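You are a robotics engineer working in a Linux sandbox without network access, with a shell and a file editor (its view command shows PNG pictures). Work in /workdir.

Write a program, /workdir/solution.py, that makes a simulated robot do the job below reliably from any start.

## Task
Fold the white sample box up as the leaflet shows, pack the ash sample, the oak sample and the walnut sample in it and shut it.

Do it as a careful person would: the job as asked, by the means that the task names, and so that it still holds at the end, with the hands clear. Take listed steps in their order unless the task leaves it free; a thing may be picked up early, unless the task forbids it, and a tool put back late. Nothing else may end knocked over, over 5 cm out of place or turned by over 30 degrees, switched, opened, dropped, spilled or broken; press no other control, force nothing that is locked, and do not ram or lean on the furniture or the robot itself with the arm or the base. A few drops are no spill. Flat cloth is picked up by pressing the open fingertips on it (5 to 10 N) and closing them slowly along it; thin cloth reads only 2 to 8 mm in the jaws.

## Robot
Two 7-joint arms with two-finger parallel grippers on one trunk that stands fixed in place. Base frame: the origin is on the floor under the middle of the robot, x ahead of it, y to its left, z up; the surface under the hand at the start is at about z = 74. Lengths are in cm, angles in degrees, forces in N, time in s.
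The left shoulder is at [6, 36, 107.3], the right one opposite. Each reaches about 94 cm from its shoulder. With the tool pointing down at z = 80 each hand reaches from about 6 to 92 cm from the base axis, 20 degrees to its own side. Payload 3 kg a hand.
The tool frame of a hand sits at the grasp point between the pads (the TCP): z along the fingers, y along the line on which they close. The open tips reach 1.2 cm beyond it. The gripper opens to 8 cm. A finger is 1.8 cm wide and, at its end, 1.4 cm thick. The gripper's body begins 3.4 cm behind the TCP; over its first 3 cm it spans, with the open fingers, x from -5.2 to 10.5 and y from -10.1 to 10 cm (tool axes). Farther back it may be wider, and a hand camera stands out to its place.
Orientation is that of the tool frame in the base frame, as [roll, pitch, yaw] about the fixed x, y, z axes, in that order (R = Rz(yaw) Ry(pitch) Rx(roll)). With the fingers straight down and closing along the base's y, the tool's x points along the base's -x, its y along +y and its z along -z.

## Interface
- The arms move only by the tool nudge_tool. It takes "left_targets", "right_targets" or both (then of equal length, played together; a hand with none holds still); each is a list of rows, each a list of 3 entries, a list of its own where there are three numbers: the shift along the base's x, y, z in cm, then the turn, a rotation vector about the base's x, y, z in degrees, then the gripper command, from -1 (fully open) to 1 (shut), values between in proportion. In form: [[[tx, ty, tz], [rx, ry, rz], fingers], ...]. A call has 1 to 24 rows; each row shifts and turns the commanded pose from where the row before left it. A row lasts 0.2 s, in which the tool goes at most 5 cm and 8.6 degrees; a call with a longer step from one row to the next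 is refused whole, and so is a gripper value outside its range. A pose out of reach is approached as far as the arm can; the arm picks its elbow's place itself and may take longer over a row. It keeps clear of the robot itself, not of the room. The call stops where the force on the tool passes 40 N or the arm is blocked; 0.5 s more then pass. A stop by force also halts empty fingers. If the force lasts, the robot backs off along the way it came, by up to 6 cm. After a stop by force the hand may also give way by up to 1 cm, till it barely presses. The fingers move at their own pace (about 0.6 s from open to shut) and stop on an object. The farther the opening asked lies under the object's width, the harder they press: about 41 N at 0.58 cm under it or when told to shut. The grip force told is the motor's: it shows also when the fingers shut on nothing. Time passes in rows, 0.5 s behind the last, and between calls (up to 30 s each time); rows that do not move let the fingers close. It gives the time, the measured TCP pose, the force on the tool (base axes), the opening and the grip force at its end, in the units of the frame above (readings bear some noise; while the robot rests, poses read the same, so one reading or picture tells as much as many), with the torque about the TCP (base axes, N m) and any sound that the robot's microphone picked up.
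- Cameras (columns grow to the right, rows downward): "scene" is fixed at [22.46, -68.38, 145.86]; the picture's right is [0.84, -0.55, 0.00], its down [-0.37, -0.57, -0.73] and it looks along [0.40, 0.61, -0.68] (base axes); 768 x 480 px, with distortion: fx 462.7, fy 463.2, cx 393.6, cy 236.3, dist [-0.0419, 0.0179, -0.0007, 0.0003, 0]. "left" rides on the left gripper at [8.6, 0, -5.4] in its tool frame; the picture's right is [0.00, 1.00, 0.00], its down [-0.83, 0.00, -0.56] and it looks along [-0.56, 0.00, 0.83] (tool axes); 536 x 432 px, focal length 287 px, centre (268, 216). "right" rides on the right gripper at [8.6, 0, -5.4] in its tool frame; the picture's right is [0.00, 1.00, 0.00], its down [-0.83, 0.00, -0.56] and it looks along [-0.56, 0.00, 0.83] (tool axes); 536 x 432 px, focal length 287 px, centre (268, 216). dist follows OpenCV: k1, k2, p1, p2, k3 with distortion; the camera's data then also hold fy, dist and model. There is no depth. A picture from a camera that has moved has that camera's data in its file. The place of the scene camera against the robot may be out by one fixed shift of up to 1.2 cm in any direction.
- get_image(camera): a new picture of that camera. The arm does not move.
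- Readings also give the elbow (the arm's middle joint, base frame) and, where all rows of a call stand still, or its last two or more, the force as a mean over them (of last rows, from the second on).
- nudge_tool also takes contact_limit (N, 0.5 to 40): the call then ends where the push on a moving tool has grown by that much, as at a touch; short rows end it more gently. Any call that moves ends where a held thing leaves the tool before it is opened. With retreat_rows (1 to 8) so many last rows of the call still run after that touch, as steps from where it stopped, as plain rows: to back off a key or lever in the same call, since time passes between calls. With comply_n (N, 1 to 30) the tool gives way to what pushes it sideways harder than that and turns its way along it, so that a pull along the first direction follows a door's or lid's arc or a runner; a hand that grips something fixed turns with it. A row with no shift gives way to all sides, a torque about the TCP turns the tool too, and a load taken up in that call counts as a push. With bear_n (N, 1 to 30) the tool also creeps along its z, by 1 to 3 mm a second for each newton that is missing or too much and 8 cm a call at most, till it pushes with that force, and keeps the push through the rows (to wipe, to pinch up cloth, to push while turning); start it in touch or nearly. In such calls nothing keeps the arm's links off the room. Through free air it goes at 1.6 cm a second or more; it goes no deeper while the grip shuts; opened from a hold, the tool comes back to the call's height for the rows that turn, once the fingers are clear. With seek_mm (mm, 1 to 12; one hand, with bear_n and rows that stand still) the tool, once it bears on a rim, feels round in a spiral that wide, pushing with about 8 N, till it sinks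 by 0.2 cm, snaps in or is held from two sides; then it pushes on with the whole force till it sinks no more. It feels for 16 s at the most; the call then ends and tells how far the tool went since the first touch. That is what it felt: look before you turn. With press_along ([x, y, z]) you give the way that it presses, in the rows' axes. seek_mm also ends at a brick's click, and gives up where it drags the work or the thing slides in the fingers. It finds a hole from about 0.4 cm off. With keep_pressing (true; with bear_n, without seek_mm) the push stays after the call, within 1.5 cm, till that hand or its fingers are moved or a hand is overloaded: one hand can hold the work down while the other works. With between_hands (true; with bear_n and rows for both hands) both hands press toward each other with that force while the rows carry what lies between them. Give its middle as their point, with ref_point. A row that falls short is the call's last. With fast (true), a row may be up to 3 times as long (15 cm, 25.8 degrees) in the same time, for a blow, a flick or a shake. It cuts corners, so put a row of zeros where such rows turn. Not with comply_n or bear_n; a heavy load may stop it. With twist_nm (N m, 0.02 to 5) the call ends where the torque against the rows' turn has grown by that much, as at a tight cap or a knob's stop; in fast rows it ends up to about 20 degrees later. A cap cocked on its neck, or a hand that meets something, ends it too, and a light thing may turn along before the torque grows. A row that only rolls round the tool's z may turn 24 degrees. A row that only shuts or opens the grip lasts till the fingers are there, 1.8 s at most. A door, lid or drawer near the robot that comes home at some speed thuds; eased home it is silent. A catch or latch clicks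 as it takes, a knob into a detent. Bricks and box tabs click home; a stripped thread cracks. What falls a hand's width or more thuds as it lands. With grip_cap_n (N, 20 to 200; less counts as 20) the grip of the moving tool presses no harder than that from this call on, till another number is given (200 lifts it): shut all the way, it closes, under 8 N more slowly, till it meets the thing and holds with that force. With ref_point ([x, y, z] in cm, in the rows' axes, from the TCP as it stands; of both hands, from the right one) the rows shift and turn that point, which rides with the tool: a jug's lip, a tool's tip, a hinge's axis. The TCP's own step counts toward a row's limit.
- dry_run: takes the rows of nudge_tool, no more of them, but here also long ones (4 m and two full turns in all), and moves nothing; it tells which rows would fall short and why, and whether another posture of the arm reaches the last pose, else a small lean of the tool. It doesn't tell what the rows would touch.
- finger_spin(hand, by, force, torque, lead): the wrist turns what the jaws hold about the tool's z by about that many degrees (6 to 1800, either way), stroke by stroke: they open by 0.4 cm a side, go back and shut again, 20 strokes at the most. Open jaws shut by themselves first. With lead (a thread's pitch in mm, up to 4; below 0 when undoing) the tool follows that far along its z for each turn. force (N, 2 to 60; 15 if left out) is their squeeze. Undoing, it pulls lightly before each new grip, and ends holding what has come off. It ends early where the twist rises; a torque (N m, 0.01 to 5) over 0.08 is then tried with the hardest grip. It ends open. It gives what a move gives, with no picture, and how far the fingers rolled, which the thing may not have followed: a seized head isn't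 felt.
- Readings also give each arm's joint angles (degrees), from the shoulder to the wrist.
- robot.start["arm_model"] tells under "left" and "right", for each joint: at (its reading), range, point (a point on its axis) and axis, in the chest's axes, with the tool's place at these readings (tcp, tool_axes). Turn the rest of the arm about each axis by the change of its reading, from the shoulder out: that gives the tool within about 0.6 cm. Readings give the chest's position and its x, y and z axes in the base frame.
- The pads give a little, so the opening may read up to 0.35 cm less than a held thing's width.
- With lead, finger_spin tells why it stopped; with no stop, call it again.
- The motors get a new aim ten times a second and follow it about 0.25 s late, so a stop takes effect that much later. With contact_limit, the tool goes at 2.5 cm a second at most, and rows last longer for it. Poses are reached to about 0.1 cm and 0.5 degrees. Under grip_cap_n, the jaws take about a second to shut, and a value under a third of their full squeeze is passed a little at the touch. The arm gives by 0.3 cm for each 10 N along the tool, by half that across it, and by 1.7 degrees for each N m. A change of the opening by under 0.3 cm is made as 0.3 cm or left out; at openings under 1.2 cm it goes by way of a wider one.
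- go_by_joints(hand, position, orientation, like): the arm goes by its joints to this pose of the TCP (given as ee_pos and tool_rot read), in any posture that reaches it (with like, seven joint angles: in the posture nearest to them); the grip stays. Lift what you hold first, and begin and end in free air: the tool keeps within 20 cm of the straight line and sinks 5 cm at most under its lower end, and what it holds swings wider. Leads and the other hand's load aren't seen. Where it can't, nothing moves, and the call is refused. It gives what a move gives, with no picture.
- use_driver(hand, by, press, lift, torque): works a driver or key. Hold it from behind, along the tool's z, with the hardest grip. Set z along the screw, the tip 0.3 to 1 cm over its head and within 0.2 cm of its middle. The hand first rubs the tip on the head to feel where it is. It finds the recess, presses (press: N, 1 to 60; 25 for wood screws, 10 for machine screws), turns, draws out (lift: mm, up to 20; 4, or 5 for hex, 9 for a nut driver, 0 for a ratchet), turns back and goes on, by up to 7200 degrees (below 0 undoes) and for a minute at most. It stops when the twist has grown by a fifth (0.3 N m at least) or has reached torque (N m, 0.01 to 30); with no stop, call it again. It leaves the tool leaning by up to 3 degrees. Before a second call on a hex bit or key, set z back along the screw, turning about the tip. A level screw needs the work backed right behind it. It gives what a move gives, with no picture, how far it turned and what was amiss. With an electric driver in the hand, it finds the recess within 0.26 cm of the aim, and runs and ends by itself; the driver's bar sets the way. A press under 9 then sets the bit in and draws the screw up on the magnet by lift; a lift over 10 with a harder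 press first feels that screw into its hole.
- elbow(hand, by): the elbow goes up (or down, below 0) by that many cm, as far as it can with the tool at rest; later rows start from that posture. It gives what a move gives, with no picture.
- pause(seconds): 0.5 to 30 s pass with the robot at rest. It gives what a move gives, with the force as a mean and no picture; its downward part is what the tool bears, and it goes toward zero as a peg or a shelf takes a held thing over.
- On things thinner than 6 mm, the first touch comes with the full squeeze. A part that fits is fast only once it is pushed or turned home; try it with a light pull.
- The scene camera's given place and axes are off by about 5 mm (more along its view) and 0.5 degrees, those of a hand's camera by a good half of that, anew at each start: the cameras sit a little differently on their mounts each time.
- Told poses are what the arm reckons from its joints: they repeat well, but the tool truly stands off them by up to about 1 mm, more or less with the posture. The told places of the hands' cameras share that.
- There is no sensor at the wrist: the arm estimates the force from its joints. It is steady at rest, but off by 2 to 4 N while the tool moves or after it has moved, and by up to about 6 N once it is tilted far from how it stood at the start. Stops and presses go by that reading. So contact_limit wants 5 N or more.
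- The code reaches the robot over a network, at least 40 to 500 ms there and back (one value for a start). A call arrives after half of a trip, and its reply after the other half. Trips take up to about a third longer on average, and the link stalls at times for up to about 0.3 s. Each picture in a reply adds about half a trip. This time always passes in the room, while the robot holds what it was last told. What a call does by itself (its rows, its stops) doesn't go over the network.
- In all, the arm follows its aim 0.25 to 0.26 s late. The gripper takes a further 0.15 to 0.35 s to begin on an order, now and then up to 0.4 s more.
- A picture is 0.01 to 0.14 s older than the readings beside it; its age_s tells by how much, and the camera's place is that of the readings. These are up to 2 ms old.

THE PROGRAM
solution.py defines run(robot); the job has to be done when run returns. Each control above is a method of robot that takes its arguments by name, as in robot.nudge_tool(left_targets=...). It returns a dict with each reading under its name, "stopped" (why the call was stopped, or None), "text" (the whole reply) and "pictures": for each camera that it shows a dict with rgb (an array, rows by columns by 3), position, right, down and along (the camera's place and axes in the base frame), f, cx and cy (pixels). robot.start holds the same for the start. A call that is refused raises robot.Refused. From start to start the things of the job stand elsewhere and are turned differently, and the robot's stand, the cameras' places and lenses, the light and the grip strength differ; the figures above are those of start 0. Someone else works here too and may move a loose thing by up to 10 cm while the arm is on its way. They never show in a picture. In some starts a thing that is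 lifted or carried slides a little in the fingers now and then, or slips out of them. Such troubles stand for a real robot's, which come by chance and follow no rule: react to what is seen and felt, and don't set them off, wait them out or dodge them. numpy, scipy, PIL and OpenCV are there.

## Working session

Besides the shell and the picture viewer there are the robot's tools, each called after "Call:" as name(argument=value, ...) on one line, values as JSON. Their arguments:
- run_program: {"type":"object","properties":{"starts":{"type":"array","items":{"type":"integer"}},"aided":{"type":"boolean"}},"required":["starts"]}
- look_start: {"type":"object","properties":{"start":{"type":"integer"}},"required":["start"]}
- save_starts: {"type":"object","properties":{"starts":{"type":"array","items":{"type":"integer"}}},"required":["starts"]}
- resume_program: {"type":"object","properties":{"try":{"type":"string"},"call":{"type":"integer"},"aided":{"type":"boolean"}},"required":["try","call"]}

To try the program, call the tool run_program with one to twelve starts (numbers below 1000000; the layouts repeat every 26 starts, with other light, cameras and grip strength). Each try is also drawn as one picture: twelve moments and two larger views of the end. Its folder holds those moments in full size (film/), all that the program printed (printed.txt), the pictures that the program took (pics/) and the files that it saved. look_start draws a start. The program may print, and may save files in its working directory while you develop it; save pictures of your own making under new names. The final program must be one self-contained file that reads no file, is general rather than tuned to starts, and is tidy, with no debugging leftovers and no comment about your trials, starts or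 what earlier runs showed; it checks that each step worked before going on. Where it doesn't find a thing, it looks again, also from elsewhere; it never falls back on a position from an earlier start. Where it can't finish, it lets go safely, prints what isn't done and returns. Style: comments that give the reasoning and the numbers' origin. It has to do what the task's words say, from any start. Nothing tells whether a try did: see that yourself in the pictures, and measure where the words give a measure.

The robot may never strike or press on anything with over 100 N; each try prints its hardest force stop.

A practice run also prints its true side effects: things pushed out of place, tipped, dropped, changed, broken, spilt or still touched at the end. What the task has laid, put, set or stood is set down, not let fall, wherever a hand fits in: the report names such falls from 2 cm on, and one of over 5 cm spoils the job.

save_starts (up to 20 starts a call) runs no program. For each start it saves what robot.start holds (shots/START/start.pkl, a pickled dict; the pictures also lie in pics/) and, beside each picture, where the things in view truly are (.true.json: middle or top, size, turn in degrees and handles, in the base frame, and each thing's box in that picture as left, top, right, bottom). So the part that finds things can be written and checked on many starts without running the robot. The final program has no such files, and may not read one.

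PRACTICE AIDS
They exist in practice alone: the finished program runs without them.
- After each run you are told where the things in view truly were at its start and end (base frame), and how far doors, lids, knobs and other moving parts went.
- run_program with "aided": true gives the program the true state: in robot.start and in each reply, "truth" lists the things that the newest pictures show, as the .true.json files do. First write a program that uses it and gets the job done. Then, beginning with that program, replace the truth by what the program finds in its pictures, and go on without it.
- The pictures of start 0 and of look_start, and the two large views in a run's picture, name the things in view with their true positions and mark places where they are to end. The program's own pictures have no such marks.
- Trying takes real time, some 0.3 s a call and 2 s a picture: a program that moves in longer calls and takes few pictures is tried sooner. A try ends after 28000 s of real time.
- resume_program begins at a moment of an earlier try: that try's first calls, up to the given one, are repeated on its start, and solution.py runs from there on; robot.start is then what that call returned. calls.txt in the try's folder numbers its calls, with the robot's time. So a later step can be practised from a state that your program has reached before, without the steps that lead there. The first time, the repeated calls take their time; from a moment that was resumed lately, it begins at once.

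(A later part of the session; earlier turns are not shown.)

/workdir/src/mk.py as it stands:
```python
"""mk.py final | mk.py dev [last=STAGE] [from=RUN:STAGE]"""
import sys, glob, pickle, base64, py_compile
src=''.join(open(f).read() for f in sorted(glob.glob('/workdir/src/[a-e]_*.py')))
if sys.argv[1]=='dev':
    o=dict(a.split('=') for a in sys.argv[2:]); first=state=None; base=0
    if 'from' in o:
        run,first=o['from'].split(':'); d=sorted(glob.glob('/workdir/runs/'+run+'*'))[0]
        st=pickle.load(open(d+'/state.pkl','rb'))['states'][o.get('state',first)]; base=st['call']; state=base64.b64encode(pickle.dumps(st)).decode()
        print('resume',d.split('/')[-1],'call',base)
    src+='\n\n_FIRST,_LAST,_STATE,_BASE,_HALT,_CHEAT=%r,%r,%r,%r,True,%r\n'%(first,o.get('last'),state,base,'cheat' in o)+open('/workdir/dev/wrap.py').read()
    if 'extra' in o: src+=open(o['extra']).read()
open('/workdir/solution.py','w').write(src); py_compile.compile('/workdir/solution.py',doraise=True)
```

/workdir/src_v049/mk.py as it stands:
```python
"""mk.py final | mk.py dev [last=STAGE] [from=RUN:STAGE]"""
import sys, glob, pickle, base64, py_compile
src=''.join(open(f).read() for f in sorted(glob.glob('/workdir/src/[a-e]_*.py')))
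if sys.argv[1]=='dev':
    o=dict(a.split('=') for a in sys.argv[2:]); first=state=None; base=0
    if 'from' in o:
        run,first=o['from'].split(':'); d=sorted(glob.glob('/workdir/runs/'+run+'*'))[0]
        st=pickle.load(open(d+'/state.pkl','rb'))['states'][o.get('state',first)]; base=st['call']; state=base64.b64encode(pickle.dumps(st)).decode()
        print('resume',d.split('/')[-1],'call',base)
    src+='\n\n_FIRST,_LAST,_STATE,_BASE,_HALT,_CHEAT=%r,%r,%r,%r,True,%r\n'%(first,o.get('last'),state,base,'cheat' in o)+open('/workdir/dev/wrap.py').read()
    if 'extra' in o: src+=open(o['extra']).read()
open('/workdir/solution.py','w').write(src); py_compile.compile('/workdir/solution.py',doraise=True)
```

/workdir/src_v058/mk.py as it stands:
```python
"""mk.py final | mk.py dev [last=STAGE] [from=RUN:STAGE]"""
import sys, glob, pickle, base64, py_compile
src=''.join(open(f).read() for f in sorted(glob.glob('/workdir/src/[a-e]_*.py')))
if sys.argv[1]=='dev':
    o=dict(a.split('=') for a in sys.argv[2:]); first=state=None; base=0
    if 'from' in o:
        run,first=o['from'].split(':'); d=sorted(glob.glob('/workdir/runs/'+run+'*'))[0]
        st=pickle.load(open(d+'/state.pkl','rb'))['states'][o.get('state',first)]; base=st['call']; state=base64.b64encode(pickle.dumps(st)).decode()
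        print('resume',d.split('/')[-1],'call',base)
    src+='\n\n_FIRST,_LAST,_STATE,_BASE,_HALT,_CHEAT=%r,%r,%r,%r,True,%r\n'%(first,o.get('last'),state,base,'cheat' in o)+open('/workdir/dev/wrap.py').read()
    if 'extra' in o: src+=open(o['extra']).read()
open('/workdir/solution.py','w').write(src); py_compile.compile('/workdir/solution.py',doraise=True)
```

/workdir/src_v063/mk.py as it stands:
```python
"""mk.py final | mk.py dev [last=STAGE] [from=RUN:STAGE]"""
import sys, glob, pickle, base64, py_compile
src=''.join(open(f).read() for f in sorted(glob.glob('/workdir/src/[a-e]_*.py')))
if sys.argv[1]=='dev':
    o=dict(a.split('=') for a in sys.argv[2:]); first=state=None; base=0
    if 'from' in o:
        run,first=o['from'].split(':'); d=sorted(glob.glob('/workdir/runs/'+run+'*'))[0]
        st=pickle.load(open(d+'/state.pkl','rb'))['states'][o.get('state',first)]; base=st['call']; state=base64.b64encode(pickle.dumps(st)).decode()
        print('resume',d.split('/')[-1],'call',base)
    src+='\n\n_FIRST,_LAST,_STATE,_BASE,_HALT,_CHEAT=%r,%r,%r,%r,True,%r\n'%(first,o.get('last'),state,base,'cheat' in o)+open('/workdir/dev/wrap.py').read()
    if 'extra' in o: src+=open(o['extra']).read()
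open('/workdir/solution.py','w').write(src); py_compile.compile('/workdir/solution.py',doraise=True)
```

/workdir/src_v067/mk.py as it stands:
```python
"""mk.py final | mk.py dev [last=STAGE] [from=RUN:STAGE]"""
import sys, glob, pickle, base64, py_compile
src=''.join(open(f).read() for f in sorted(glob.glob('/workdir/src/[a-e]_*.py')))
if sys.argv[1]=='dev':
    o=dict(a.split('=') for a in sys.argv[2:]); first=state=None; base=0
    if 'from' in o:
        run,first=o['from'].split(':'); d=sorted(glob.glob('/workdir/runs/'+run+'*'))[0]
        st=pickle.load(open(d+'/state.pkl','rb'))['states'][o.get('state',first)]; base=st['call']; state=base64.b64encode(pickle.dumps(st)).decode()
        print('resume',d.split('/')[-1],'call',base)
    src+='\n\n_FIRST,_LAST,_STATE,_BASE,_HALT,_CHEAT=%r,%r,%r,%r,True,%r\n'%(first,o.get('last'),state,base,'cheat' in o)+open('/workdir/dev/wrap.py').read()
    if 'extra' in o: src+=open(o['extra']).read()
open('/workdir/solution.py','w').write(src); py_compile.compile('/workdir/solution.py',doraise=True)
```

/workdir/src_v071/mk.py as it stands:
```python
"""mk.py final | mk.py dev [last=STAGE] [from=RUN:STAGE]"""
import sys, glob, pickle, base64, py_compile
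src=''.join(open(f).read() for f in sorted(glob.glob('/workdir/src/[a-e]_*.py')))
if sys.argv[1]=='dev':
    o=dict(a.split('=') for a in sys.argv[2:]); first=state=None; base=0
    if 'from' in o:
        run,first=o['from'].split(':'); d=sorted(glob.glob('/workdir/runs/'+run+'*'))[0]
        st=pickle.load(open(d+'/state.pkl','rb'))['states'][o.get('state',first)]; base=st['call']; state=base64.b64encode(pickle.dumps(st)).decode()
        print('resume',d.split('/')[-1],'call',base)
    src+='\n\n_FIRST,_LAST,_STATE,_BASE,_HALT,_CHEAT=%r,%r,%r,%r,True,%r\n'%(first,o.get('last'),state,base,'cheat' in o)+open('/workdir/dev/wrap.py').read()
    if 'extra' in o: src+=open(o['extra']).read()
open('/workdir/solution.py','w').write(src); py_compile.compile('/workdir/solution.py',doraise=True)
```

View /workdir/runs/072_start50/film.png

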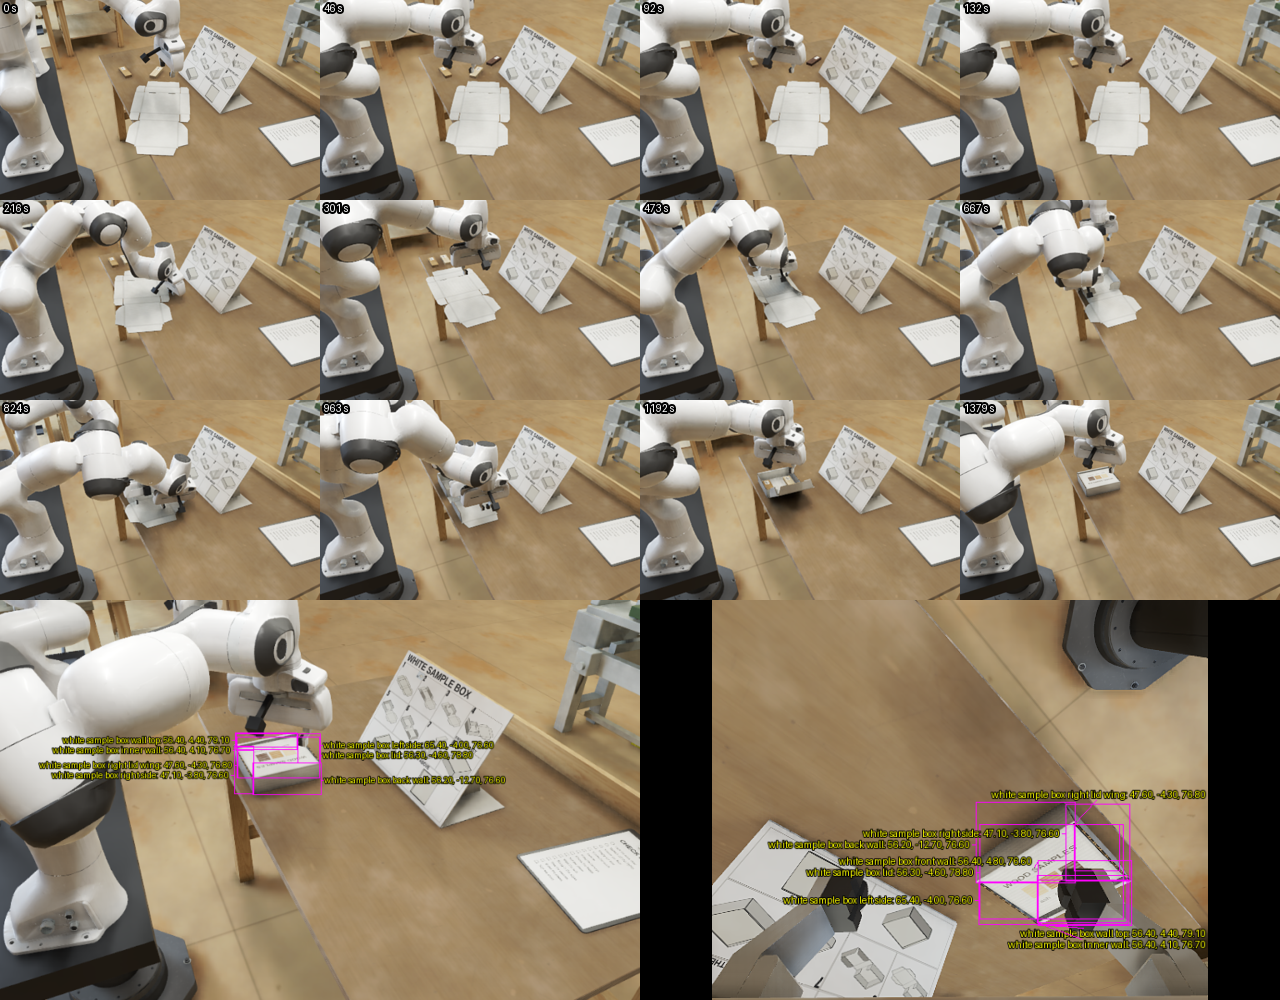

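```bash
cd /workdir && ls runs/072_start47/pics | grep left.png | awk -F_ '$1>=555 && $1<=665' | tr '\n' ' '; echo; python3 - <<'E'
L=[l.split() for l in open('/workdir/runs/072_start47/calls.txt')]
print(' '.join('%s:%s:%s'%(l[0],l[1],l[3][:3]) for l in L if 520<=int(l[0])<=600))
import cv2,numpy as np,glob
F=[f for f in sorted(glob.glob('/workdir/runs/072_start47/pics/*left.png')) if 608<=int(f.split('/')[-1][:3])<=636]
ims=[]
for f in F:
    a=cv2.resize(cv2.imread(f),None,fx=0.55,fy=0.55,interpolation=cv2.INTER_AREA); cv2.putText(a,f.split('/')[-1][:3],(3,14),0,.5,(0,0,255),1); ims.append(a)
while len(ims)%4: ims.append(ims[0]*0)
cv2.imwrite('/workdir/v/a.png',np.vstack([np.hstack(ims[i:i+4]) for i in range(0,len(ims),4)]))
E
```

```text
556_left.png 560_left.png 564_left.png 580_left.png 582_left.png 584_left.png 586_left.png 590_left.png 601_left.png 603_left.png 605_left.png 607_left.png 611_left.png 614_left.png 623_left.png 625_left.png 627_left.png 629_left.png 633_left.png 636_left.png 653_left.png 655_left.png 657_left.png 659_left.png 663_left.png 
520:1067.6:nud 521:1068.7:nud 522:1071.0:go_ 523:1073.3:nud 524:1073.5:get 525:1075.1:nud 526:1075.2:get 527:1076.9:nud 528:1077.1:get 529:1078.5:nud 530:1078.7:get 531:1080.5:nud 532:1083.2:go_ 533:1084.3:nud 534:1084.5:get 535:1088.3:go_ 536:1089.9:nud 537:1093.4:nud 538:1094.7:nud 539:1095.8:nud 540:1096.8:nud 541:1098.1:nud 542:1099.7:go_ 543:1101.3:nud 544:1101.5:get 545:1103.1:nud 546:1103.2:get 547:1105.0:nud 548:1105.2:get 549:1106.8:nud 550:1107.0:get 551:1108.9:nud 552:1111.6:go_ 553:1112.7:nud 554:1112.8:get 555:1117.4:go_ 556:1118.6:nud 557:1118.8:get 558:1120.1:nud 559:1123.2:nud 560:1124.6:nud 561:1125.9:nud 562:1127.2:nud 563:1128.3:nud 564:1129.8:go_ 565:1131.3:nud 566:1131.5:get 567:1133.2:nud 568:1133.4:get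 569:1135.3:nud 570:1135.5:get 571:1136.9:nud 572:1137.1:get 573:1139.7:nud 574:1142.8:go_ 575:1144.0:nud 576:1144.1:get 577:1149.6:go_ 578:1151.2:nud 579:1151.4:get 580:1152.7:nud 581:1155.8:nud 582:1157.6:nud 583:1158.7:nud 584:1161.2:nud 585:1162.8:nud 586:1163.8:nud 587:1165.9:nud 588:1168.6:nud 589:1170.1:nud 590:1171.3:nud 591:1172.6:nud 592:1173.7:nud 593:1175.6:go_ 594:1177.5:nud 595:1177.6:get 596:1179.2:nud 597:1179.4:get 598:1181.3:nud 599:1181.5:get 600:1183.8:nud
```

View /workdir/v/a.png

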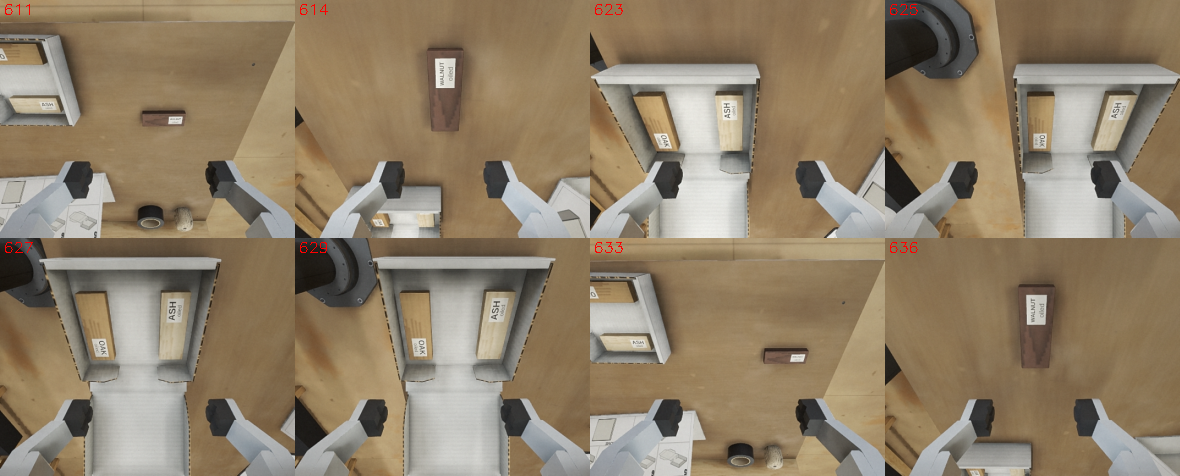

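```bash
cd /workdir && python3 -m py_compile solution.py && echo compiles && wc -l solution.py && md5sum solution.py && grep -nE "open\(|pickle|imwrite|\.save\(|truth|np\.load|json" solution.py; grep -niE "start [0-9]|trial|earlier run|debug" solution.py; ls -d */ | head -30; find . -name "solution.py" -newer src/mk.py -o -name "solution.py" | xargs md5sum | tail -5
```

```text
compiles
1612 solution.py
f87c629358e58d90ed3d337da22fdd45  solution.py
__pycache__/
dev/
pics/
runs/
shots/
src/
src_v049/
src_v058/
src_v063/
src_v067/
src_v071/
start0/
v/
0a3141e2299fe551ccdbb9e51ee73767  ./runs/023_start10/solution.py
9093ee6a13ae425fe9704f93a3207dfe  ./runs/033_start10/solution.py
aed138beeb4a01441fad6b3089f8f91c  ./runs/067_start39/solution.py
f87c629358e58d90ed3d337da22fdd45  ./runs/072_start46/solution.py
600e4ef041196d16d9dfabd504e57c60  ./runs/042_start0/solution.py
```

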